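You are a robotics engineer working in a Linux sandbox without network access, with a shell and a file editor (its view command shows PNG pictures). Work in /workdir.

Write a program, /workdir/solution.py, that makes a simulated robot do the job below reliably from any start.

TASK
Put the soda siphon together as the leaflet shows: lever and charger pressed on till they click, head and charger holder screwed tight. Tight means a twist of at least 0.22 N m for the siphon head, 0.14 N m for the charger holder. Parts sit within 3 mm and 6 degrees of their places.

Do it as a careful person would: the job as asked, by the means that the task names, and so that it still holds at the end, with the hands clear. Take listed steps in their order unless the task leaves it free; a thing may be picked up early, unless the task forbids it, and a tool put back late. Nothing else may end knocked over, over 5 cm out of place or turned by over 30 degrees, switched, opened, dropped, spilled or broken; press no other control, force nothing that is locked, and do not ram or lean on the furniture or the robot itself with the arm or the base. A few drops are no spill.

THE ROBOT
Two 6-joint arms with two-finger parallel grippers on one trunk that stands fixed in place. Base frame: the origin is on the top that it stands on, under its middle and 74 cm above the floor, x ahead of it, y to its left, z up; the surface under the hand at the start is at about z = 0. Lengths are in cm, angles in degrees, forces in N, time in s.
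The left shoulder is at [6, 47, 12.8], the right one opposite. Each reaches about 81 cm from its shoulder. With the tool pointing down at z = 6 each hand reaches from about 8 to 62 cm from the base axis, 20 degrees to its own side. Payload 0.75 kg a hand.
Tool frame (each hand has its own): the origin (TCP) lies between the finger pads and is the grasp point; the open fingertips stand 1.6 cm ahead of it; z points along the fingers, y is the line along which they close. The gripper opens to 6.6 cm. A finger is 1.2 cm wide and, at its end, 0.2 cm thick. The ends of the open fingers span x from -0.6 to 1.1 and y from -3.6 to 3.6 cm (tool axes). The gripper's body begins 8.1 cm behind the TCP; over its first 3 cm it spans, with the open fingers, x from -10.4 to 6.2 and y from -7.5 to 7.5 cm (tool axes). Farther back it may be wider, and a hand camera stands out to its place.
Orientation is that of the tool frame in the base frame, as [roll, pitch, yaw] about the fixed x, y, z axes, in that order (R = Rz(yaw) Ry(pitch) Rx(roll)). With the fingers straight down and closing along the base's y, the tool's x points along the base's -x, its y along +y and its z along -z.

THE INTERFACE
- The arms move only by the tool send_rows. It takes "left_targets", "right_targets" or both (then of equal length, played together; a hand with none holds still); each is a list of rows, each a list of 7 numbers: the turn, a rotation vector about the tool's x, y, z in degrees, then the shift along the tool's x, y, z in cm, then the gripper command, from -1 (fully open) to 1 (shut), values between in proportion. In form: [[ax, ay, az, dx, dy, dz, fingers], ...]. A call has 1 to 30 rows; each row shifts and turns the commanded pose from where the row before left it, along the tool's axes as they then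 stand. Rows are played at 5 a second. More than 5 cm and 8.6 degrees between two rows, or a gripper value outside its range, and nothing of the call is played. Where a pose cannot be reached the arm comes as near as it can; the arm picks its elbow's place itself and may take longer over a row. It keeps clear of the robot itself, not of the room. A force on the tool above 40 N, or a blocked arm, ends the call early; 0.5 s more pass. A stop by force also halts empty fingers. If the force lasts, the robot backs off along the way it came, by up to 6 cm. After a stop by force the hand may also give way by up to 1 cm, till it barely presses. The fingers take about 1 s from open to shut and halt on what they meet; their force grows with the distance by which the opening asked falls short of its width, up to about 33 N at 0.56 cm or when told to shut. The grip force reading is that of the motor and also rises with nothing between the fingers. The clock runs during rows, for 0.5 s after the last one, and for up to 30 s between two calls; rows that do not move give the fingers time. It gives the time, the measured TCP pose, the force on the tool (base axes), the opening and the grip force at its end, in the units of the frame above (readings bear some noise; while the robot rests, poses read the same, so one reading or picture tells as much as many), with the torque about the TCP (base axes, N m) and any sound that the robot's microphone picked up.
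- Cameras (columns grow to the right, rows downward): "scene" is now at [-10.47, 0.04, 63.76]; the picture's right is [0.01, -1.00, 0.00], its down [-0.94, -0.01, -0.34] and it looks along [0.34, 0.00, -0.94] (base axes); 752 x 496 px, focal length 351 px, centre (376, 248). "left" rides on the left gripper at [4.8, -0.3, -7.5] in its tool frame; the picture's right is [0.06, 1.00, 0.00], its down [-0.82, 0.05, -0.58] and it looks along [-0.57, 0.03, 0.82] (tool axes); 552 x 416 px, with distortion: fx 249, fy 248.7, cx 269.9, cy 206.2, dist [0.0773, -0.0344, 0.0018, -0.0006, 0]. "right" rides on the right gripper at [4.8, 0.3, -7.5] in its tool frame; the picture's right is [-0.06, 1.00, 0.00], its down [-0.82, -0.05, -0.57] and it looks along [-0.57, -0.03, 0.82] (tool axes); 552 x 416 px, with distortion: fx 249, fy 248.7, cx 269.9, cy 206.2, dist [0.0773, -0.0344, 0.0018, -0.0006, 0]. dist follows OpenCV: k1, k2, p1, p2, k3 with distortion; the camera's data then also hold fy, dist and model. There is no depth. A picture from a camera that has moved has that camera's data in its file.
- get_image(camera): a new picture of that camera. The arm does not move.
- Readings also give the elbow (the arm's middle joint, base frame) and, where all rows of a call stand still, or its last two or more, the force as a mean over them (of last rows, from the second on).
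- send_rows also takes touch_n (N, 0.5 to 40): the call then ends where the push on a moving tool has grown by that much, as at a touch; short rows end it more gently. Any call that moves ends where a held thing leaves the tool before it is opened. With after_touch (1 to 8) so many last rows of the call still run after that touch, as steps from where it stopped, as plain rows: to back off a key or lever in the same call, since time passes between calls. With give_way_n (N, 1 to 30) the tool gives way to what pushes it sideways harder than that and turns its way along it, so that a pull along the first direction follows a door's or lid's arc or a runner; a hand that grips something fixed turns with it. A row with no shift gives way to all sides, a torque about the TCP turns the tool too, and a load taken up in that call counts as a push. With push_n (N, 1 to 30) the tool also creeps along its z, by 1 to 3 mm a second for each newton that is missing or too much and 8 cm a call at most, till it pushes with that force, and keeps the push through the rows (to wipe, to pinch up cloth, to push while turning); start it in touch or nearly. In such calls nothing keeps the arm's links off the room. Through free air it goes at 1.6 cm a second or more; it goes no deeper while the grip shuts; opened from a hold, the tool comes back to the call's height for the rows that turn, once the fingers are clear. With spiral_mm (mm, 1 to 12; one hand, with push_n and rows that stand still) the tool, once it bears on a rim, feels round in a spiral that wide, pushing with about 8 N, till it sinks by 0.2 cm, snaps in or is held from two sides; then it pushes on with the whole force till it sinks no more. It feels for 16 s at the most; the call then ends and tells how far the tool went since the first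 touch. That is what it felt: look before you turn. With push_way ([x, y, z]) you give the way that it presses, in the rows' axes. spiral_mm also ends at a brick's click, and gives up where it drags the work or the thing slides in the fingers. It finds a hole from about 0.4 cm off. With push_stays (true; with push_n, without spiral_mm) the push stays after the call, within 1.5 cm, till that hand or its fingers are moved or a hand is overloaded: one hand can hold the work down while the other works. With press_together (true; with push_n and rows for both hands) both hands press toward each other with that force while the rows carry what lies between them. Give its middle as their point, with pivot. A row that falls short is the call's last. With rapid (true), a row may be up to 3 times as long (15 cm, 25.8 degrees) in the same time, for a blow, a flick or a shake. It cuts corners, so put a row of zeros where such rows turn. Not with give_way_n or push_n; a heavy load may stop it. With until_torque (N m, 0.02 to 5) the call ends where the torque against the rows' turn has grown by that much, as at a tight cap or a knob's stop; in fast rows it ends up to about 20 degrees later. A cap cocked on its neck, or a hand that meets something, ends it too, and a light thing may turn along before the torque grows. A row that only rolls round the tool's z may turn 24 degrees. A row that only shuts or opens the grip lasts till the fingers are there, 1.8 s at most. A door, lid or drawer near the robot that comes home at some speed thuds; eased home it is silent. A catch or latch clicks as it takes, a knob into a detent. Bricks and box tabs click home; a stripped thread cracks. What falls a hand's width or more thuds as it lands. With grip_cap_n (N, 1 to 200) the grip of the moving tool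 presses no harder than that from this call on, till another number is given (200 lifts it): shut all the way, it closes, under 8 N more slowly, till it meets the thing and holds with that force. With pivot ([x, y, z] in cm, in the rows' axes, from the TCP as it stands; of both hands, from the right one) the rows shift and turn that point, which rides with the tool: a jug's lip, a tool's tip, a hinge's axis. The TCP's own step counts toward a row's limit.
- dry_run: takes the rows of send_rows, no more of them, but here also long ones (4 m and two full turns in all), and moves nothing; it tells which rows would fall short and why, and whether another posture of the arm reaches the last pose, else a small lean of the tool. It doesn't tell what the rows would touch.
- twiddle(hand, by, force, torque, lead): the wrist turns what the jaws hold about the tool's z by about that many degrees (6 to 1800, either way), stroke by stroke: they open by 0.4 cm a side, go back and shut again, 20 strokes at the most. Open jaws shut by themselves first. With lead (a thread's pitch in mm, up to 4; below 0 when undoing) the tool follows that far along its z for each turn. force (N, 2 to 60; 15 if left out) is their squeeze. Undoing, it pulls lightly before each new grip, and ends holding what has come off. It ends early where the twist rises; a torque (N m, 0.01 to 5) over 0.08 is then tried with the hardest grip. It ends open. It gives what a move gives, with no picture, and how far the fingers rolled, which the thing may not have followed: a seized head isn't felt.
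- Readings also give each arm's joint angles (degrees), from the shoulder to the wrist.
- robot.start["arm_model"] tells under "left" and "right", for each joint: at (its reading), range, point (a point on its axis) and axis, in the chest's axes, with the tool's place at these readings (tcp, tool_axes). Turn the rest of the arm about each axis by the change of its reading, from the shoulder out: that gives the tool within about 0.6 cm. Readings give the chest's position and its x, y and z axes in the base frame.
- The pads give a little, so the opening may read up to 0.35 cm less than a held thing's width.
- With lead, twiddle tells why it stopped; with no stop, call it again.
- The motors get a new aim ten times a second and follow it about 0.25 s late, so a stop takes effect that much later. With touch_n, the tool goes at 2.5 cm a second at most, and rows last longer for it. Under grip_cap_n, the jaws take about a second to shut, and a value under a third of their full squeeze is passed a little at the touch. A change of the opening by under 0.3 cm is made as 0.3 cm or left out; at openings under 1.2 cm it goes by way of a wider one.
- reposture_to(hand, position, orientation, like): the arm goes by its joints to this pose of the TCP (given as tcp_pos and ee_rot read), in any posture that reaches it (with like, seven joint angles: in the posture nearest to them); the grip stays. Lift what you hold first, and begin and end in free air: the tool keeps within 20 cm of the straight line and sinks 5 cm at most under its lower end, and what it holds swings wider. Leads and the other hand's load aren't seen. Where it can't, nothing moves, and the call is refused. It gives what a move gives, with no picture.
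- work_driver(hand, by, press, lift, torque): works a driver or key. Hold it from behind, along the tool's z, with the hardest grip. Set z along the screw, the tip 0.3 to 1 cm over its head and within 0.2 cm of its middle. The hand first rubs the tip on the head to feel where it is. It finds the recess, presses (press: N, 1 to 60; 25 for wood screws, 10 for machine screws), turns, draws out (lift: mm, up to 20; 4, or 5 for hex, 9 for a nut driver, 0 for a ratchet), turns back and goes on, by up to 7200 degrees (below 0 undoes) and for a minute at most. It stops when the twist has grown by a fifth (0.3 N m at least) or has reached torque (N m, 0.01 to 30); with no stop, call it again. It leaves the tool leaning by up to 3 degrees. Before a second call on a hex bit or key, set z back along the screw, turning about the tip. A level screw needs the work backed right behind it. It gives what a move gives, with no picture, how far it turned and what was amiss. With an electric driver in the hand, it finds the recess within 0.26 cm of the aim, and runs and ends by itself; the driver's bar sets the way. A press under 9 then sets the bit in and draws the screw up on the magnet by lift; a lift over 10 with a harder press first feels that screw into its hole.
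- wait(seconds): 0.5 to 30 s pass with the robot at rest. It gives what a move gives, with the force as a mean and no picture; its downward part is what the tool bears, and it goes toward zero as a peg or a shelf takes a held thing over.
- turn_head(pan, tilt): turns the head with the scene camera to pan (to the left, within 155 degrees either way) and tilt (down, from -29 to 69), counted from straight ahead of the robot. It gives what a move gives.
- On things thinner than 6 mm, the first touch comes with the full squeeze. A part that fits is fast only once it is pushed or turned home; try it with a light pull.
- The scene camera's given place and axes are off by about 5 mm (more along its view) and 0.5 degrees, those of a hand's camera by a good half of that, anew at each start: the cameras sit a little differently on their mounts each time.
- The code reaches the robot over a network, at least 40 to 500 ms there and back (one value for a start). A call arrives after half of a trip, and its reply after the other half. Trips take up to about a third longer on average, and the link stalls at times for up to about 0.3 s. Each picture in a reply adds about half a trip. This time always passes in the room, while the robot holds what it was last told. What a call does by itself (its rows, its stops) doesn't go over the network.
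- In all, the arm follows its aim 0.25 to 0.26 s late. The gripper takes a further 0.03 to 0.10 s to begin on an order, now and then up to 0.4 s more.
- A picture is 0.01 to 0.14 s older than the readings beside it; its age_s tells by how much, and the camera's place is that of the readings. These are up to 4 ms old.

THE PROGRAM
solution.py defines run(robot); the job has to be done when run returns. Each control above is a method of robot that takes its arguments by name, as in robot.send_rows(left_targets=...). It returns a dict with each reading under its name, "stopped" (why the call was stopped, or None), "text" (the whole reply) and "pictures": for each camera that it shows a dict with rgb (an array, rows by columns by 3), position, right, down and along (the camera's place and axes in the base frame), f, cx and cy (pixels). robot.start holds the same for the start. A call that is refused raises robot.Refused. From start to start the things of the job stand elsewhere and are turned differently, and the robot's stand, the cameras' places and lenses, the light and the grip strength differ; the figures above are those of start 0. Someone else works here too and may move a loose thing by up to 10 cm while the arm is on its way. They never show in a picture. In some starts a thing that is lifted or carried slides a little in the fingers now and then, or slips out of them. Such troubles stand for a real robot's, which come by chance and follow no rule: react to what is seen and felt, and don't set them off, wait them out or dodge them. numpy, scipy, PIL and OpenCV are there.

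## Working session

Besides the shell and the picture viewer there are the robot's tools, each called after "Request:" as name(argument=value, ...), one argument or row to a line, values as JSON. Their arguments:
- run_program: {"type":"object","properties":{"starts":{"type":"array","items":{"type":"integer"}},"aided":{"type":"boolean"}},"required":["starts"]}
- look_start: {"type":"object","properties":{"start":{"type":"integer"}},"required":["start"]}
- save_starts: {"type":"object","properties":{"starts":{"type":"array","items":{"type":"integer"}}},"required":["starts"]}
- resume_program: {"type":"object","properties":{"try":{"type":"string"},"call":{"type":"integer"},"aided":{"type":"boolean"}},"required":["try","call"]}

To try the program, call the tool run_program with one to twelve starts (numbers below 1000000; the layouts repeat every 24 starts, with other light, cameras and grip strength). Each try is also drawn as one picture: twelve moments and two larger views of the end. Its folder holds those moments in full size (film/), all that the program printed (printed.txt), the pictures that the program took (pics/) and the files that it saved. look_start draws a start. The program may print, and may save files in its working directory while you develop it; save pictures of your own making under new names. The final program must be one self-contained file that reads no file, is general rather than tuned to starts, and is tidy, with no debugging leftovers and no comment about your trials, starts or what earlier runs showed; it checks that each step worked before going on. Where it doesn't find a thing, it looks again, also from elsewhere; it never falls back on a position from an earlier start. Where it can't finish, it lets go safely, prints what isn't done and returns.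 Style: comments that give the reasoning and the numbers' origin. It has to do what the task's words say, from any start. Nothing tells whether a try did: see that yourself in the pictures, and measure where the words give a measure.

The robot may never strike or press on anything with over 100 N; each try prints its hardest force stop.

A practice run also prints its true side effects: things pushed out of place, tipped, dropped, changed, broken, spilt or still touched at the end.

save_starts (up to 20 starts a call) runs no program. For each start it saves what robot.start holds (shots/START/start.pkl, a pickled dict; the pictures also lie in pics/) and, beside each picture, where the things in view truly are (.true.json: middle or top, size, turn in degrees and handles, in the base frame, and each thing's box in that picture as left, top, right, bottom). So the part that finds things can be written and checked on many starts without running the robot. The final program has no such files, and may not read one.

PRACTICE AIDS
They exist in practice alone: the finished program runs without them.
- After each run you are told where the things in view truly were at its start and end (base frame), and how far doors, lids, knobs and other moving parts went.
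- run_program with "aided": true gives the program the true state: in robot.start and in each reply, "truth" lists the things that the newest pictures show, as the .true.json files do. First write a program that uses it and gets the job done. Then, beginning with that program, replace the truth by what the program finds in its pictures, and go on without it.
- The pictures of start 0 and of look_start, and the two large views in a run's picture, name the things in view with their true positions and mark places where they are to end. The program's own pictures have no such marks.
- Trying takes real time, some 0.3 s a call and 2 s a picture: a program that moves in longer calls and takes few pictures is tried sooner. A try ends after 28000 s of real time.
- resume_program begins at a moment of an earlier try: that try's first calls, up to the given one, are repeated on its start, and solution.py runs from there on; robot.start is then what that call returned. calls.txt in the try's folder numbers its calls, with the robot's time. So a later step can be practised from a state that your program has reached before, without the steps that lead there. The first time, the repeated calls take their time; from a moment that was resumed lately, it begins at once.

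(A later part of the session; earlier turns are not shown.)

```bash
cd /workdir; cat src/g_find.py src/h_calib.py src/i_grasp.py
```

```text
# ---------------------------------------------------------------- finding parts

def ring(radius, z, x=0.0):
    return [(x + a, b, z) for a, b in hoop(radius, 4)]


def rod(a, b, count=4):
    return list(np.linspace(a, b, count))


# Points of each part that show the same paint from whichever side it is seen.
MARKS = {
    "bottle": {"teal": ring(1.5, 3) + ring(1.5, 7) + ring(2, 12)},
    "block": {"birch": [(x, y, 3) for x in (-8.5, -3, 3, 8.5) for y in (-2.6, 2.6)]},
    "dip tube": {"grey": ring(0.8, 13.9), "pale": rod((0, 0, 5), (0, 0, 11))},
    "head": {"gold": ring(0.75, 4.6, SOCKET), "white": ring(1, 4.5), "black": [(0, -3, 3.45), (0, -4.2, 3.3), (0, -5, 2.1)]},
    "holder": {"black": ring(0.8, 0.8) + ring(0.8, 3.5) + ring(0.8, 6.2)},
    "charger": {"gold": rod((0, 0, 0.4), (0, 0, 1.5), 2) + ring(0.5, 3) + ring(0.5, 5.8)},
    "lever": {"black": ring(0.5, 0.8) + rod((0.4, 1.5, 1.35), (0.4, 4.8, 0.4), 3) + rod((-0.4, 1.5, 1.35), (-0.4, 4.8, 0.4), 3)},
    "neck tube": {"white": ring(1.1, 4.8), "pale": ring(0.6, 0.8) + ring(0.6, 2.5)},
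    "gasket": {"red": ring(1, 0.6)},
}
ROUND = ("bottle", "neck tube", "dip tube", "gasket", "charger", "holder")


def resting(name, *turned):
    """The part's pose when it lies on the table, so turned, with its middle over the origin."""
    R = rot(turned or (0, 0, 0))
    return pose(-(R @ SHAPES[name].centre) * (1, 1, 0) - (SHAPES[name].quads @ R[2]).min() * Z, R)


# How each part may lie: first as it is laid out, then as it may end up after a fall.
RESTS = {name: [resting(name)] for name in MARKS}
RESTS["dip tube"] = [pose(0.6 * Z), resting("dip tube", 0, 85.8, 0)]
RESTS["neck tube"] += [resting("neck tube", 0, 85.3, 0), resting("neck tube", 0, 180, 0)]
RESTS["charger"] = [resting("charger", 0, 90, 0)]
RESTS["holder"] = [resting("holder", 0, 90, 0), resting("holder"), resting("holder", 0, 180, 0)]


GRID = np.mgrid[-30:46:0.6, -54:54:0.6, 0:1].transpose(1, 2, 3, 0)[:, :, 0]


def agreement(views, paint, height):
    """A map of the table: the mean amount of this paint at this height, over the views that see the spot."""
    points, total, count = GRID.reshape(-1, 3) + height * Z, 0, 0.3
    for view in views:
        if round(height) not in view.maps:
            view.maps[round(height)] = view.sees(points)
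        seen = view.maps[round(height)]
        total, count = total + seen * sample(view.paint(paint), view.project(points)), count + seen
    return (total / count).reshape(GRID.shape[:2])


def search(name, rest, views, things):
    """Likely poses of the part on the table: where the views agree on its paint, then where on all its marks."""
    marks = [(paint, apply(rest, np.array(points, float)), 1 / len(MARKS[name])) for paint, points in MARKS[name].items()]
    paint, anchor = marks[0][0], marks[0][1].mean(0)
    around = np.c_[hoop(1.3, 12).clip(-1, 1) * (np.ptp(apply(rest, HULL[name]), axis=0)[:2] / 2 + 1), [anchor[2]] * 12]
    marks.append((paint, around, -1))
    grid = GRID + anchor[2] * Z
    taken = distance(STAND + [s for thing in things.items() if thing[0] not in (name, "block") for s in placed(*thing)], grid)
    votes, size = agreement(views, paint, anchor[2]), 3 if name in ("block", "bottle") else 1
    votes = cv2.GaussianBlur(votes, (0, 0), size) - cv2.GaussianBlur(votes, (0, 0), 4 * size)
    votes *= ramp(cv2.GaussianBlur(agreement(views, "wood", 0), (0, 0), 9), 0.15, 0.4) * (taken > 0.9)
    peaks = np.argwhere((votes == cv2.dilate(votes, np.ones((7, 7)))) & (votes > 0.05))
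    turns = np.arange(0, 360, 360 if name in ROUND and abs(rest[2, 2]) > 0.9 else 10)
    shifts = np.mgrid[-1:1:13j, -1:1:13j, 0:1].reshape(3, -1).T * np.clip(np.ptp(marks[0][1][:, :2]) / 2, 1.2, 4)
    found = []
    for peak in peaks[np.argsort(-votes[tuple(peaks.T)])][:10]:
        spot = grid[tuple(peak)]
        T = pose((spot + shifts)[:, None], spin(Z, turns * 1.0)) @ pose(-anchor)
        near = [view for view in views if view.sees(spot[None])[0]]
        merit = sum(weight * sample(view.paint(paint), view.project(apply(T, points))).mean(-1)
                    for view in near for paint, points, weight in marks) / (len(near) + 0.3)
        if near:
            # The marks hardly tell a part's two ends apart, so the best of the opposite turns is tried too.
            first = merit.max(0).argmax()
            for k in {first, np.where(abs(wrap(turns - turns[first])) > 120, merit.max(0), -1).argmax()}:
                found.append((merit[:, k].max(), T[merit[:, k].argmax(), k] @ rest))
    return [T for merit, T in sorted(found, key=lambda pair: -pair[0])[:5] if merit > 0.2]


def ribs_first(T, views):
    """Whether the holder's ribs are at the end where pose T has its opening. They run on past its middle, so the
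    stripes there are those of the ribbed end."""
    around, z = np.meshgrid(np.radians(np.arange(0, 360, 7.5)), np.r_[1.7:2.4:6j, 3.2:3.8:6j, 4.6:5.3:6j])
    normals = np.stack([np.cos(around), np.sin(around), 0 * z], -1)
    points, unlike = apply(T, 1.33 * normals + z[..., None] * Z), np.zeros(2)
    for view in views:
        facing = (normals @ T[:3, :3].T * unit(view.eye - points)).sum(-1) > 0.6
        seen = (facing & view.sees(points.reshape(-1, 3)).reshape(z.shape)).all(0)
        grey = np.log(sample(view.rgb, view.project(points)).mean(-1) + 10).reshape(3, 6, -1).mean(1)
        stripes = np.roll(grey, 1, 1) - np.roll(grey, -1, 1)
        unlike += (abs(stripes[::2] - stripes[1]) * seen).sum(1) / norm(view.eye - T[:3, 3]) ** 2
    return unlike[0] < unlike[1]


def on_table(name, T, views, things, shift=0.5):
    """Fit a part that stands or lies on the table."""
    middle = apply(T, SHAPES[name].centre)
    spins = name not in ROUND or abs(T[2, 2]) < 0.9
    views = sorted((view for view in views if view.sees(apply(T, HULL[name])).mean() > 0.15),
                   key=lambda view: norm(view.eye - middle))[:6]
    others = [thing for thing in things.items() if thing[0] != name]
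    return fit(SHAPES[name], T, views, (shift, shift, 0.1, 0.01, 0.01, 6 if spins else 0.01), others, pose(middle))


def find(name, views, things):
    best = None, 0.0
    for rest in RESTS[name]:
        for T in search(name, rest, views, things):
            T, share = on_table(name, T, views, things)
            if share > best[1] and distance(STAND, apply(T, HULL[name])).min() > -0.5:
                best = T, share
        if best[1] > 0.45:
            break
    if name == "holder" and best[1] and abs(best[0][2, 2]) < 0.5 and ribs_first(best[0], views):
        best = on_table(name, best[0] @ pose(7 * Z, rot(180 * X)), views, things, 0.2)
    return best


# ---------------------------------------------------------------- calibration

def features(view):
    """Corner-like spots of the picture, away from the fingers: their rays and their (root) SIFT descriptions."""
    grey = cv2.cvtColor(view.rgb, cv2.COLOR_RGB2GRAY)
    spots, looks = cv2.SIFT_create(2000, contrastThreshold=0.012, enable_precise_upscale=True).detectAndCompute(grey, None)
    rays = view.bearings(np.array([spot.pt for spot in spots]))
    keep = np.ones(len(rays), bool)
    if view.arm:
        local = inv(view.tool) @ view.camera
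        keep = ~view.fingers.hides(local[:3, 3], apply(local, 40 * rays))
    return rays[keep], np.sqrt(looks / (looks.sum(1, keepdims=True) + 1e-6))[keep]


class Calibration:
    """Finds the errors of both arms and of the head's camera from the pictures alone. The two rays to one spot in
    two pictures must meet, and the parts must stand on the table. x holds the errors, then the parts' steps."""

    def __init__(self, arms, views):
        self.arms, self.views, self.outlines = arms, views, []
        found, pairs = [features(view) for view in views], []
        for i, (rays, looks) in enumerate(found):
            for j, (rays2, looks2) in enumerate(found[:i]):
                if norm(views[i].eye - views[j].eye) > 4:
                    alike = looks @ looks2.T
                    k, best = np.arange(len(alike)), alike.argmax(1)
                    mutual, first = alike.argmax(0)[best] == k, alike[k, best]
                    alike[k, best] = 0
                    good = mutual & (1 - first < 0.6 * (1 - alike.max(1)))
                    pairs.append((np.full(good.sum(), i), np.full(good.sum(), j), rays[good], rays2[best[good]]))
        self.pairs = list(map(np.concatenate, zip(*pairs)))
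        self.stiffness = np.r_[SPREAD, SPREAD, [0.6] * 6, [2, 2, 9] * len(MARKS)] ** -2.0
        self.x = 0 * self.stiffness
        self.solve((30, 20, 10, 5, 3, 2, 1, 0.7, 0.5, 0.5, 0.5))

    def place(self, x):
        """Put the cameras where x has them."""
        self.arms[0].errors, self.arms[1].errors, self.head = x[:24], x[24:48], x[48:54]
        for arm in self.arms:
            own = [view for view in self.views if view.arm is arm]
            for view, camera in zip(own, arm.camera(np.array([view.q for view in own]))):
                view.camera = camera
        for view in self.views:
            view.camera = view.camera if view.arm else nudge(view.given, self.head)

    def misses(self, x):
        """In pixels: of the pairs of rays, then of the parts' edges."""
        self.place(x)
        cameras, (i, j, a, b) = np.array([view.camera for view in self.views]), self.pairs
        u, w = np.einsum("nij,nj->ni", cameras[i, :3, :3], a), np.einsum("nij,nj->ni", cameras[j, :3, :3], b)
        base = cameras[i, :3, 3] - cameras[j, :3, 3]
        across = np.cross(base, u)
        out = [250 * (across * w).sum(1) / np.hypot(norm(across, axis=1), norm(np.cross(base, w), axis=1))]
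        for view, k, points, pivot, pixels, normals in self.outlines:
            dx, dy, yaw = x[54:].reshape(-1, 3)[k]
            moved = points + (dx, dy, 0) + np.radians(yaw) * np.cross(Z, points - pivot)
            out.append(((view.project(moved) - pixels) * normals).sum(1))
        return np.concatenate(out)

    def solve(self, widths):
        for pixels in widths:  # false matches drop out as this shrinks
            miss = self.misses(self.x)
            J = np.array([(self.misses(self.x + 1e-4 * d) - miss) / 1e-4 for d in np.eye(len(self.x))]).T
            weight = 0.3 / (pixels * (1 + (miss / pixels / 1.5) ** 2)) ** 2
            self.x = self.x - np.linalg.solve(J.T @ (J * weight[:, None]) + np.diag(self.stiffness),
                                              J.T @ (weight * miss) + self.stiffness * self.x)
        self.place(self.x)
        for view in self.views:
            if view.arm:
                view.locate()

    def ground(self, things):
        """Add the outlines of these parts; each is first slid to where it fits best in its own picture."""
        self.outlines, self.x[54:] = [], 0
        shifts = np.mgrid[-8:9, -8:9].reshape(2, -1).T
        for k, name in enumerate(MARKS):
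            for view in self.views if name in things else ():
                points, pixels, normals, length, paints = view.outline(
                    SHAPES[name], things[name], [thing for thing in things.items() if thing[0] != name])
                if length.sum() > 40:
                    pixels = pixels + shifts[(length @ view.contrast(pixels[:, None] + shifts, normals, paints)).argmax()]
                    off, sure = view.edges(pixels, normals, paints, 1.5)
                    keep = np.nonzero(sure > 0.6)[0]
                    if len(keep) > 0.45 * len(sure):
                        keep = keep[::len(keep) // 16 + 1]
                        drop = RESTS[name][0][2, 3] - things[name][2, 3]
                        self.outlines.append((view, k, points[keep] + drop * Z, things[name][:3, 3],
                                              (pixels + off[:, None] * normals)[keep], normals[keep]))
        self.solve((6, 3, 1.5, 0.8, 0.5, 0.5))


# ---------------------------------------------------------------- steps and grasps

# The leaflet's steps in their order: the part that each one goes on, and its seat in that part's frame. Then, as
# heights above the seat: where the two first meet, where the part is let go, and the most at which it counts as put on.
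Step = namedtuple("Step", "base seat entry rest most")
STEPS = {
    "neck tube": Step("bottle", (0, 0, 10.8), 4.6, 0.65, 1.1),
    "dip tube": Step("neck tube", (0, 0, -8.95), 13.75, 0.15, 0.55),
    "gasket": Step("dip tube", (0, 0, 13.95), 1.35, 0.2, 0.75),
    "head": Step("gasket", (0, 0, -1.6), 2.4, 0.72, 1.05),
    "lever": Step("head", (0, 0, 4.63), 0.87, 0.15, 0.55),
    "charger": Step("head", (SOCKET, 0, 3.6), 1.25, 0.6, 0.95),
    "holder": Step("charger", (0, 0, 0.25), 6.25, 0.7, 1.4),
}
ORDER = ["table", "block", "bottle", *STEPS]

# Where the pads take each part and along which line they close (in its frame; None: any line across its axis), how
# far the tips reach past that point, the lowest they may go, the width there, and the squeeze (N). The tubes and the
# gasket are light and may give, so they are held gently. The head is held a little away from socket and spout.
Grip = namedtuple("Grip", "point across depth floor width force")
GRIPS = {
    "bottle": Grip((0, 0, 14.5), None, 0.7, 13.6, 2.95, 200),
    "neck tube": Grip((0, 0, 4.7), None, 0.5, 0, 2.8, 12),
    "dip tube": Grip((0, 0, 14.7), None, 0.8, 13.95, 0.96, 20),
    "gasket": Grip((0, 0, 0.45), None, 0.5, 0, 2.68, 8),
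    "head": Grip((-0.14, 0.14, 2.2), unit(X + Y), 0.4, 0, 4.1, 200),
    "lever": Grip((0, 0, 0.8), X, 0.8, 0, 1.57, 200),
    "charger": Grip((0, 0, 3.5), None, 0.8, 0, 1.76, 200),
    "holder": Grip((0, 0, 4.6), None, 0.9, 0, 2.68, 200),
}
# To bring a part out of a tight spot, it may also be taken by its stem, its handle or an end.
SPARE = {
    "head": [Grip((0, 0, 5.1), across, 0.4, 4.6, 0.8, 200) for across in (X, Y)],
    "lever": [Grip((0, y, 1.79 - 0.29 * y), X, 0.5, 0, 1.38, 200) for y in (2.3, 3.8)],
    "charger": [GRIPS["charger"]._replace(point=(0, 0, z)) for z in (2.6, 5.4)],
    "holder": [GRIPS["holder"]._replace(point=(0, 0, z)) for z in (1.5, 5.8)],
}
SLACK = 1.2   # the fingers come to a part this much wider than it is; it is found to within 0.2
BACK = 5.5    # from this far back along the fingers, the hand camera has a good view of what is to be taken


def holds(arm, width):
    """Whether the fingers are shut on something of this width; the pads give a little."""
    return abs(arm.width - width + 0.12) < 0.4


def spins(T, step=15):
    return T[..., None, :, :] @ pose(R=spin(Z, np.arange(0.0, 360, step)))


def seat_of(name, things):
    return things[STEPS[name].base] @ pose(STEPS[name].seat)


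def on_seat(name, things):
    """Where the part may go, and from how high it comes down. Only the lever has a right way round."""
    return spins(seat_of(name, things), 360 if name == "lever" else 15), STEPS[name].entry + 2.5


def laid_out(name, spots, step=15):
    """The part's poses at these spots of the table, turned all ways."""
    return spins(pose(spots), step) @ RESTS[name][0]


def grasps(name, T, grip, askew=(0,)):
    """Tool poses that take the part at T, at all tilts, and a cost for each. The fingers close level and square to the
    part, or off both by the angles in askew."""
    across = np.cross(Z, T[:3, 2]) if grip.across is None else T[:3, :3] @ grip.across
    ways = np.arange(0, 360, 15) if norm(across) < 0.7 else heading(across) + np.array([90, -90])
    azimuth, tilt, skew, slant = np.reshape(np.meshgrid(ways, np.arange(-60, 61, 7.5), askew, askew), (4, -1))
    point, floor = apply(T, np.array(grip.point)), T[2, 3] + grip.floor if T[2, 2] > 0.7 else 0
    dip = 0.5 * abs(np.sin(np.radians(tilt))) + (grip.width + SLACK) / 2 * abs(np.sin(np.radians(slant)))
    depth = np.minimum(grip.depth, (point[2] - floor - 0.13 - dip) / np.cos(np.radians(tilt)))   # for the lowest corner
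    tools = pose(point, spin(Z, azimuth + skew) @ spin(X, slant) @ aimed(0, tilt))
    tools = tools @ pose((depth - TIP)[:, None] * Z - PAD_X * X)
    keep = depth > 0.08
    if grip is GRIPS["head"]:   # the hand may lean away from socket and spout, but not over them
        keep &= (tools[:, :3, 2] @ T[:3, :3] @ (Y - X) < 0.01) & (skew == 0) & (slant == 0)
    return tools[keep], ((tilt / 30) ** 2 + (abs(skew) + abs(slant)) / 15)[keep]


def liking(name, loads):
    """For putting a part on: a cost for the tool's lean against its axis (positive: camera underneath). Charger and
    holder lie, so they are taken crosswise, with the camera above once they are upright."""
    lean = np.degrees(np.arctan2(-loads[:, 0, 2], -loads[:, 2, 2]))
    cost = (wrap(lean + 70 * (name in ("charger", "holder"))) / 25) ** 2
    if name in ("neck tube", "dip tube", "charger", "holder"):
        cost += 6 * (abs(lean + 33) < 18)   # the camera would look along the part, and not see its end
    return cost + 6 * (name == "dip tube") * (lean > 23)   # its end would be out of the picture


def squared(grip, load):
    """The part's pose in the tool's frame once the pads have centred and squared it. A round part's turn about its own
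    axis is all one, so its y is taken along the fingers' closing."""
    if grip.across is None:
        load = load @ turn((heading(load[1, :3]) - 90) * Z)
    across, point = load[:3, :3] @ (Y if grip.across is None else grip.across), apply(load, np.array(grip.point))
    return pose(point * (1, 0, 1), rot(np.degrees(np.cross(across, Y)) * np.sign(across[1]))) @ pose(-point) @ load


def postures(arm, ways, things, least=0.25, **options):
    """For each way (a few tool poses on a straight line): the joint angles at its start and a cost, which is
    infinite unless all of it is in reach and free. Cheap means: much room, and the joints far from their ends."""
    starts, costs = np.zeros((len(ways), 6)), np.full(len(ways), np.inf)
    for bend in (1, -1):
        q = arm.joints(ways, bend)
        k = np.nonzero(in_range(q).all(1) & (np.ptp(q, axis=1).max(1) < 60))[0]
        if len(k):
            q = q[k]
            room = arm.clearance(q.reshape(-1, 6), things, **options).reshape(len(k), -1).min(1)
            strain = (2 * ramp(q[..., 2], 58, 28) + 2 * ramp(abs(q[..., 4]), 45, 18) + ramp(q[..., 4], 105, 120)
                      + abs(q[..., 3]) / 150 + ramp(abs(q[..., 5]), 120, 170))
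            cost = 1 / np.clip(room, 0.05, 3) + strain.max(1) + 0.5 * (bend < 0)
            better = (room > least) & (cost < costs[k])
            starts[k[better]], costs[k[better]] = q[better, 0], cost[better]
    return starts, costs


def from_behind(tools, back=BACK):
    return tools[:, None] @ pose(np.outer((-back, -back / 2, 0), Z))


def from_above(tools, high, low=0.0):
    return pose(np.outer((high, (high + low) / 2, low), Z)) @ tools[:, None]


def without(things, *names):
    return {name: T for name, T in things.items() if name not in names}


def best_apart(points, merit, count, apart):
    """The best of the points, no two of them closer than apart."""
    chosen = []
    for point in points[np.argsort(-merit)]:
        if len(chosen) < count and all(norm(point - other) > apart for other in chosen):
            chosen.append(point)
    return chosen
```

```bash
cd /workdir; cat src/j_cell.py src/k_hand.py
```

```text
# ---------------------------------------------------------------- the workplace

# Where the left hand looks from at the start (the right one mirrors it): x, y, z, azimuth, tilt, roll. The poses turn
# every joint, for the calibration, and their pictures cover the table on that side.
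SURVEY = ((17, 9, 23, 60, 0, 0), (-6, 24, 23, 0, 0, 0), (8, 24, 25, -15, 35, 0), (12, 28, 24, 0, 0, 0),
          (19, 9, 23, -40, 0, 0), (15, 15, 24, -110, 30, -60), (-6, 20, 23, -90, 0, 0), (9, 20, 24, -135, 0, 0),
          (0, 24, 25, -110, 40, 120), (16, 13, 26, -60, 45, 180), (22, 30, 24, 175, 0, 0), (22, 26, 24, -90, 0, 0))
TALLEST = 16.5   # of the loose parts: the dip tube in its block
SURE = 0.3       # a part counts as seen when this share of its outline lies on edges; the right pose gives 0.5 to 0.9


class Cell:
    """The two arms, the cameras, and what is known of the things on the table."""

    def __init__(self, robot):
        self.robot, self.sounds = robot, []
        self.arms = left, right = Arm(robot, "left", self.sounds), Arm(robot, "right", self.sounds)
        left.other, right.other = right, left
        self.things, self.wood, self.head_error = {}, {}, np.zeros(6)
        self.fitted, self.fast = [], set()   # the parts that are on the bottle, and those of them made fast
        self.missing = {}                    # things to look for, each with its last pose if it has one
        self.steadying = None                # the arm that holds the bottle still
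        self.arranged, self.attempts = False, 0

    def free_arms(self):
        return [arm for arm in self.arms if not arm.load and arm is not self.steadying]

    def look(self, arm=None):
        """A new view from this arm's camera, or from the head's."""
        camera = arm.hand if arm else "scene"
        view = View(self.robot.get_image(camera=camera)["pictures"][camera], self.arms, arm)
        view.wood = self.wood.get(camera)
        view.camera = view.camera if arm else nudge(view.given, self.head_error)
        return view

    def park(self, arm, **options):
        side = SIDE[arm.hand]
        q = arm.joints(pose((27, 44 * side, 29), aimed(-20 * side, 0)), 1)
        if abs(q - arm.q).max() > 5:
            arm.travel(q, self.things, **options)

    def get_clear(self, arm, way, far):
        """Straight along way by about far, or as much as brings the hand and what it holds into the clear."""
        lengths = np.arange(1.0, 17)
        q = arm.joints(pose(lengths[:, None] * way) @ arm.tool)
        room = np.where(((q > LOW) & (q < HIGH)).all(1), arm.clearance(np.nan_to_num(q), self.things), -99).clip(max=1.4)
        open_ = np.logical_and.accumulate(room > np.maximum.accumulate(room) - 0.5)   # not past anything else
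        arm.slide(pose(lengths[(room - 0.05 * abs(lengths - far))[open_].argmax()] * way) @ arm.tool, pace=0.9)

    def let_go(self):
        """Free the hand that holds the bottle still."""
        arm, self.steadying = self.steadying, None
        if arm:
            arm.grip(OPEN)
            self.get_clear(arm, -arm.tool[:3, 2], 6)
            self.park(arm)

    def tour(self, arm):
        side, views, arm.opening = SIDE[arm.hand], [], OPEN
        for x, y, z, azimuth, tilt, roll in SURVEY:
            q = arm.joints(pose((x, side * y, z), aimed(side * azimuth, tilt, side * roll)), 1)
            if in_range(q) and arm.clearance(q[None], self.things, floor=TALLEST)[0] > 2:
                arm.travel(q, self.things, floor=TALLEST)
                views.append(self.look(arm))
        self.park(arm, floor=TALLEST)
        return views

    def survey(self):
        """Look the table over with all three cameras, calibrate them, and find the things."""
        self.robot.turn_head(pan=0, tilt=69)
        scene = self.look()
        scene.wood = self.wood["scene"] = np.median(scene.table_colours(), 0)
        self.things["leaflet"], share = find_leaflet(scene)
        self.park(self.arms[1], floor=TALLEST)
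        views = []
        for arm in self.arms:
            own = self.tour(arm)
            self.wood[arm.hand] = np.median(np.concatenate([view.table_colours() for view in own]), 0)
            for view in own:
                view.wood = self.wood[arm.hand]
            views += own
        views.append(self.look())
        calibration = Calibration(self.arms, views)
        for name in MARKS:
            self.relocate(name, views)
        calibration.ground(self.things)
        self.head_error = calibration.head
        self.things["leaflet"], share = find_leaflet(views[-1])
        for name in MARKS:
            if not (name in self.things and self.sighted(name, views) or self.relocate(name, views)):
                self.missing[name] = self.things.pop(name, None)
        # The table is where there is wood, or where a thing stands on it.
        stood = distance([s for thing in without(self.things, "leaflet").items() for s in placed(*thing)], GRID + Z) < 2
        self.table = cv2.blur(np.maximum(ramp(agreement(views, "wood", 0), 0.1, 0.4), stood), (17, 17)) > 0.8

    def mark(self, name):
        """The part by which a thing is recognised: the bottle's neck is hidden by whatever has been put on it."""
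        return (["bottle"] + self.fitted)[:5][-1] if name == "bottle" else name

    def update(self, name, T):
        """Take note of a part's pose. The bottle and the parts on it move as one."""
        siphon = ["bottle"] + self.fitted
        if name in siphon and name in self.things:
            old = self.things[name]
            step = pose(T[:3, 3] * (1, 1, 0), rot(gap(old, T)[5] * Z)) @ pose(-old[:3, 3] * (1, 1, 0))
            self.things.update({part: step @ self.things[part] for part in siphon})
        self.things[name] = T
        for part in self.fitted:
            self.things.setdefault(part, seat_of(part, self.things))

    def sighted(self, name, views, shift=0.4):
        """Whether the thing is seen about where it is thought to be; if so, its pose is made more exact."""
        part = self.mark(name)
        T, share = on_table(part, self.things[part], views, self.things, shift)
        note("sighted", part, share, gap(self.things[part], T))
        show(views[-1], part, T, list(without(self.things, part).items()), len(views) < 5)
        if share > SURE:
            self.update(part, T)
        return share > SURE

    def confirm(self, name, views, shift=0.4):
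        if not self.sighted(name, views, shift):
            self.missing[name] = self.things[name]
            raise Setback(f"the {name} is not where it was")

    def seated(self, name, last, views):
        """Whether the part, last known at that pose, is seen to rest on its seat; if so, it counts as put on."""
        step, seat = STEPS[name], seat_of(name, self.things)
        seat = pose(seat[:3, 3], rot(heading(last[:3, 0]) * Z)) if name == "head" else seat
        T, share = fit(SHAPES[name], pose(0.6 * step.rest * Z) @ seat, views,
                       (0.12, 0.12, 0.25, 2, 2, 0.01 if name in ROUND else 5), list(without(self.things, name).items()))
        off = gap(seat, T)
        note("seated", name, share, off)
        show(views[-1], name, T, list(without(self.things, name).items()))
        if share > SURE and off[2] < step.most and norm(off[3:5]) < 10:
            self.things[name] = nudge(seat, off * (0, 0, 1, 0, 0, 1))
            self.fitted.append(name)
        return name in self.fitted

    def relocate(self, name, views):
        """Search the whole of these views for a thing."""
        if self.mark(name) == name:
            T, share = find(name, views, self.things)
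            note("find", name, share, T is not None and T[:3, 3], T is not None and T[:3, 2])
            if share > SURE:
                self.update(name, T)
            return share > SURE
        for T in search(name, RESTS[name][0], views, without(self.things, *self.fitted))[:2]:
            for yaw in range(0, 360, 15 if "head" in self.fitted else 360):
                self.update(name, T @ turn(yaw * Z))
                if on_table(self.mark(name), self.things[self.mark(name)], views, self.things, 0.8)[1] > 1.3 * SURE:
                    return self.sighted(name, views, 0.8)
        return False

    def look_round(self, spot):
        """Views of this spot from three sides."""
        arm = min(self.free_arms(), key=lambda arm: norm(spot - shoulder(arm.hand)))
        views, arm.opening = [], OPEN
        azimuth, tilt, far = np.mgrid[0:360:20, 0:41:20, 23:33:9].reshape(3, -1)
        tools = pose(spot, aimed(azimuth, tilt)) @ pose(2.5 * X - far[:, None] * Z)
        starts, costs = postures(arm, tools[:, None], self.things, 2, floor=TALLEST)
        for third in np.split(np.arange(len(tools)), 3):
            k = third[(costs + tilt / 20 + far / 10)[third].argmin()]
            if costs[k] < np.inf:
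                arm.travel(starts[k], self.things, floor=TALLEST)
                views.append(self.look(arm))
        self.park(arm, floor=TALLEST)
        return views

    def seek(self, name):
        """Look for a thing: first round its last place, then over the whole table."""
        last, views = self.missing[name], []
        due = last is not None and [name] == list(STEPS)[len(self.fitted):][:1]   # it may have fallen onto its seat
        for everywhere in (False, True):
            if everywhere or not self.free_arms():
                self.let_go()
            if everywhere:
                views += [view for arm in self.free_arms() for view in self.tour(arm)]
            elif last is not None:
                views += self.look_round(last[:3, 3] * (1, 1, 0) + 6 * Z * (name == "bottle"))
            views.append(self.look())
            if due and self.seated(name, last, views) or self.relocate(name, views):
                del self.missing[name]
                self.arranged &= name != "bottle"
                return
        raise Setback(f"the {name} is nowhere to be seen")

    def review(self):
        """See from the head's camera whether all things are still in their places, and look for those that are not."""
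        view = self.look()
        for name in without(self.things, "leaflet", *self.fitted, *["bottle"] * bool(self.steadying)):
            part = self.mark(name)
            T, others = self.things[part], list(without(self.things, part).items())
            if view.outline(SHAPES[part], T, others)[3].sum() > 35:
                share = fit(SHAPES[part], T, [view], (0.25, 0.25, 0.1, 0.01, 0.01, 2), others)[1]
                note("   review", part, share)
                if share < 0.4 * SURE:
                    self.missing[name] = self.things[name]
        for name in MARKS:
            if name in self.missing:
                self.seek(name)

    def free_spots(self, name):
        """Spots of the table where the part would stand free, and how much room it would have there."""
        spots = GRID[::2, ::2][self.table[::2, ::2]]
        others = without(self.things, name, *self.fitted)
        room = distance(STAND + [s for thing in others.items() for s in placed(*thing)], spots + 0.7 * Z)
        room -= norm(apply(RESTS[name][0], HULL[name])[:, :2], axis=1).max()
        return spots[room > 1.5], room[room > 1.5]


# ---------------------------------------------------------------- taking and putting

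# A way to take a part: its cost, the arm, the grip, the part's pose in the tool's frame, and the joint angles before it.
Plan = namedtuple("Plan", "cost arm grip load start")
RELAY = 9.0   # the cost of setting a part down on the way and taking it anew; a plain transfer costs about 2 in all


class Handler(Cell):
    def around(self, name, things):
        """All but this thing and what rides on it."""
        return without(things, name, *self.fitted * (name == "bottle"))

    def picks(self, name, things, arms, aside=False):
        """The ways to take the part, cheapest first: to put it on, or just to set it aside. Each new attempt at a step
        shuffles them more."""
        spare, found = SPARE.get(name, []) * aside, []
        for rank, grip in enumerate([GRIPS[name]] + spare):
            tools, awkward = grasps(name, things[name], grip, (0, -15, 15) if spare else (0,))
            loads = inv(tools) @ things[name]
            for arm in arms:
                starts, costs = postures(arm, from_behind(tools), self.around(name, things),
                                         opening=grip.width + SLACK, load=None, near=["table"])
                costs += awkward + bool(rank) if aside else liking(name, loads)
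                costs += 0.5 * self.attempts * arm.random.random(len(costs))
                found += [Plan(costs[k], arm, grip, loads[k], starts[k]) for k in np.nonzero(costs < np.inf)[0]]
        return sorted(found, key=lambda pick: pick.cost)

    def places(self, arm, name, grip, load, target, things):
        """Joint angles and costs for bringing the part, held like this, straight down onto each of the target's goals."""
        goals, rise = target
        return postures(arm, from_above(goals @ inv(load), rise, 0.7), self.around(name, things), 0.2,
                        opening=grip.width + 0.8, load=(name, load), near=ORDER[:ORDER.index(name)])

    def plan(self, name, picks, target, things, known=None):
        """The cheapest of the picks, counting what it costs to put the part on the target with it; known keeps such
        costs for the next call."""
        best, known = Plan(np.inf, None, None, None, None), {} if known is None else known
        for pick in picks:
            if pick.cost + 0.5 < best.cost:
                load = squared(pick.grip, pick.load)
                key = pick.arm.hand, pick.grip.point, *load[:3, :3].round(1).ravel()
                if key not in known:
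                    known[key] = self.places(pick.arm, name, pick.grip, load, target, things)[1].min()
                if pick.cost + known[key] < best.cost:
                    best = pick._replace(cost=pick.cost + known[key])
        return best

    def take(self, name, plan):
        grip, arm, views = plan.grip, plan.arm, []
        note("take", name, plan.cost, arm.hand, plan.start, plan.load[:3, 2], grip.point)
        arm.opening = grip.width + SLACK
        arm.travel(plan.start, self.things)
        for back in (2.2, 0.9):
            views.append(self.look(arm))
            self.confirm(name, views)
            arm.slide(self.things[name] @ inv(plan.load) @ pose(-back * Z), free=True)
        if arm.creep(self.things[name] @ inv(plan.load), arm.tool[:3, 2]) > 0.35:
            raise Setback(f"the fingers met something on their way round the {name}")
        load = squared(grip, inv(arm.tool) @ self.things[name])
        arm.grip(0, grip_cap_n=grip.force)
        note("grip", name, arm.width, arm.reply[arm.hand + "_grasp_force"])
        if not holds(arm, grip.width):
            self.missing[name] = self.things[name]
            raise Setback(f"the fingers missed the {name}")
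        arm.load, arm.grasp, self.things = (name, load), grip, self.around(name, self.things)
        self.get_clear(arm, Z, 2)
        return arm

    def in_hand(self, arm):
        """A new view, from which is measured how the part sits in the fingers. It can only have slid or swung
        between the pads: by little as a rule, so a wide search has to fit clearly better to be believed."""
        (name, load), view = arm.load, self.look(arm)
        frame = view.tool @ pose((PAD_X, 0, TIP - arm.grasp.depth))
        fits = [fit(SHAPES[name], view.tool @ load, [view], spread_, frame=frame)
                for spread_ in ((0.1, 0.04, 0.1, 0.7, 2, 0.7), (0.5, 0.05, 0.5, 1, 12, 1))]
        T, share = fits[int(fits[1][1] > fits[0][1] + 0.1)]
        note("in hand", name, fits[0][1], fits[1][1], gap(inv(frame) @ view.tool @ load, inv(frame) @ T))
        show(view, name, T)
        if share > SURE:
            arm.load = name, inv(view.tool) @ T
        view.held = [(SHAPES[name], view.tool @ arm.load[1])]
        return view

    def release(self, arm, T, spare):
        """Open the fingers by spare, leaving the part at pose T, and draw back."""
        name, arm.load = arm.load[0], None
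        self.update(name, T)
        arm.push(0 * Z, hold=0)
        arm.grip(arm.grasp.width + spare, grip_cap_n=200)
        self.get_clear(arm, -arm.tool[:3, 2], 5)

    def carry(self, arm, target):
        """Bring the held part over the best of the target's goals, and tell which that is."""
        name, load = arm.load
        starts, costs = self.places(arm, name, arm.grasp, load, target, self.things)
        k = (costs + 0.03 * norm((starts - arm.q) * PACE, axis=1)).argmin()
        if costs[k] == np.inf:
            raise Setback(f"the {name} cannot be put there the way it is held")
        arm.travel(starts[k], self.things)
        return target[0][k]

    def on_spots(self, name, poses):
        """These poses on the table as a target; a round part that lies may also be rolled over."""
        return spins(poses, 180 if name in ("charger", "holder") else 360).reshape(-1, 4, 4), 3

    def put(self, arm, target):
        """Set the held part down."""
        name, goal = arm.load[0], self.carry(arm, target)
        if self.mark(name) == name:
            self.in_hand(arm)
        arm.approach(pose(-0.1 * Z) @ goal @ inv(arm.load[1]), -Z, 0.9, force=2)
        self.release(arm, goal, 1.6)
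        self.confirm(name, [self.look(arm)])
        self.park(arm)

    def set_down(self, arm):
        """Free the hand: the dip tube goes back into its block, any other part onto a free spot close by."""
        name = arm.load[0]
        if name == "dip tube" and "block" in self.things:
            return self.put(arm, (spins(self.things["block"] @ RESTS[name][0]), 4.5))
        spots, room = self.free_spots(name)
        spots = best_apart(spots, np.minimum(room, 5) - 0.2 * norm(spots - arm.tool[:3, 3], axis=1), 10, 4)
        self.put(arm, self.on_spots(name, laid_out(name, spots, 30)))

    def relay(self, name, arms, direct):
        """Set the part down where one of these arms can take it better, if that costs less than direct; tell whether it
        did."""
        spots, room = self.free_spots(name)
        middle = 12 * X + 0.3 * np.mean([shoulder(arm.hand) for arm in arms], 0) * Y
        spots = best_apart(spots, np.minimum(room, 5) - 0.15 * norm(spots - middle, axis=1), 20, 4.5)
        poses = laid_out(name, spots, 30).reshape(-1, 12 if name in ("neck tube", "gasket") else 1, 4, 4)
        seat, known, onward, best = on_seat(name, self.things), {}, [], None
        for T in poses:
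            things = {**self.things, name: T[0]}
            onward.append(self.plan(name, self.picks(name, things, arms), seat, things, known).cost + RELAY - 4)
        picks = self.picks(name, self.things, self.free_arms(), aside=True)
        for k in np.argsort(onward)[:60]:
            if picks and onward[k] + picks[0].cost + 0.5 < direct:
                target = self.on_spots(name, poses[k])
                plan = self.plan(name, picks[:150], target, self.things)
                if onward[k] + plan.cost < direct:
                    direct, best = onward[k] + plan.cost, (plan, target)
        if best:
            note("relay", name, direct, best[1][0][0, :3, 3])
            self.put(self.take(name, best[0]), best[1])
        return bool(best)
```

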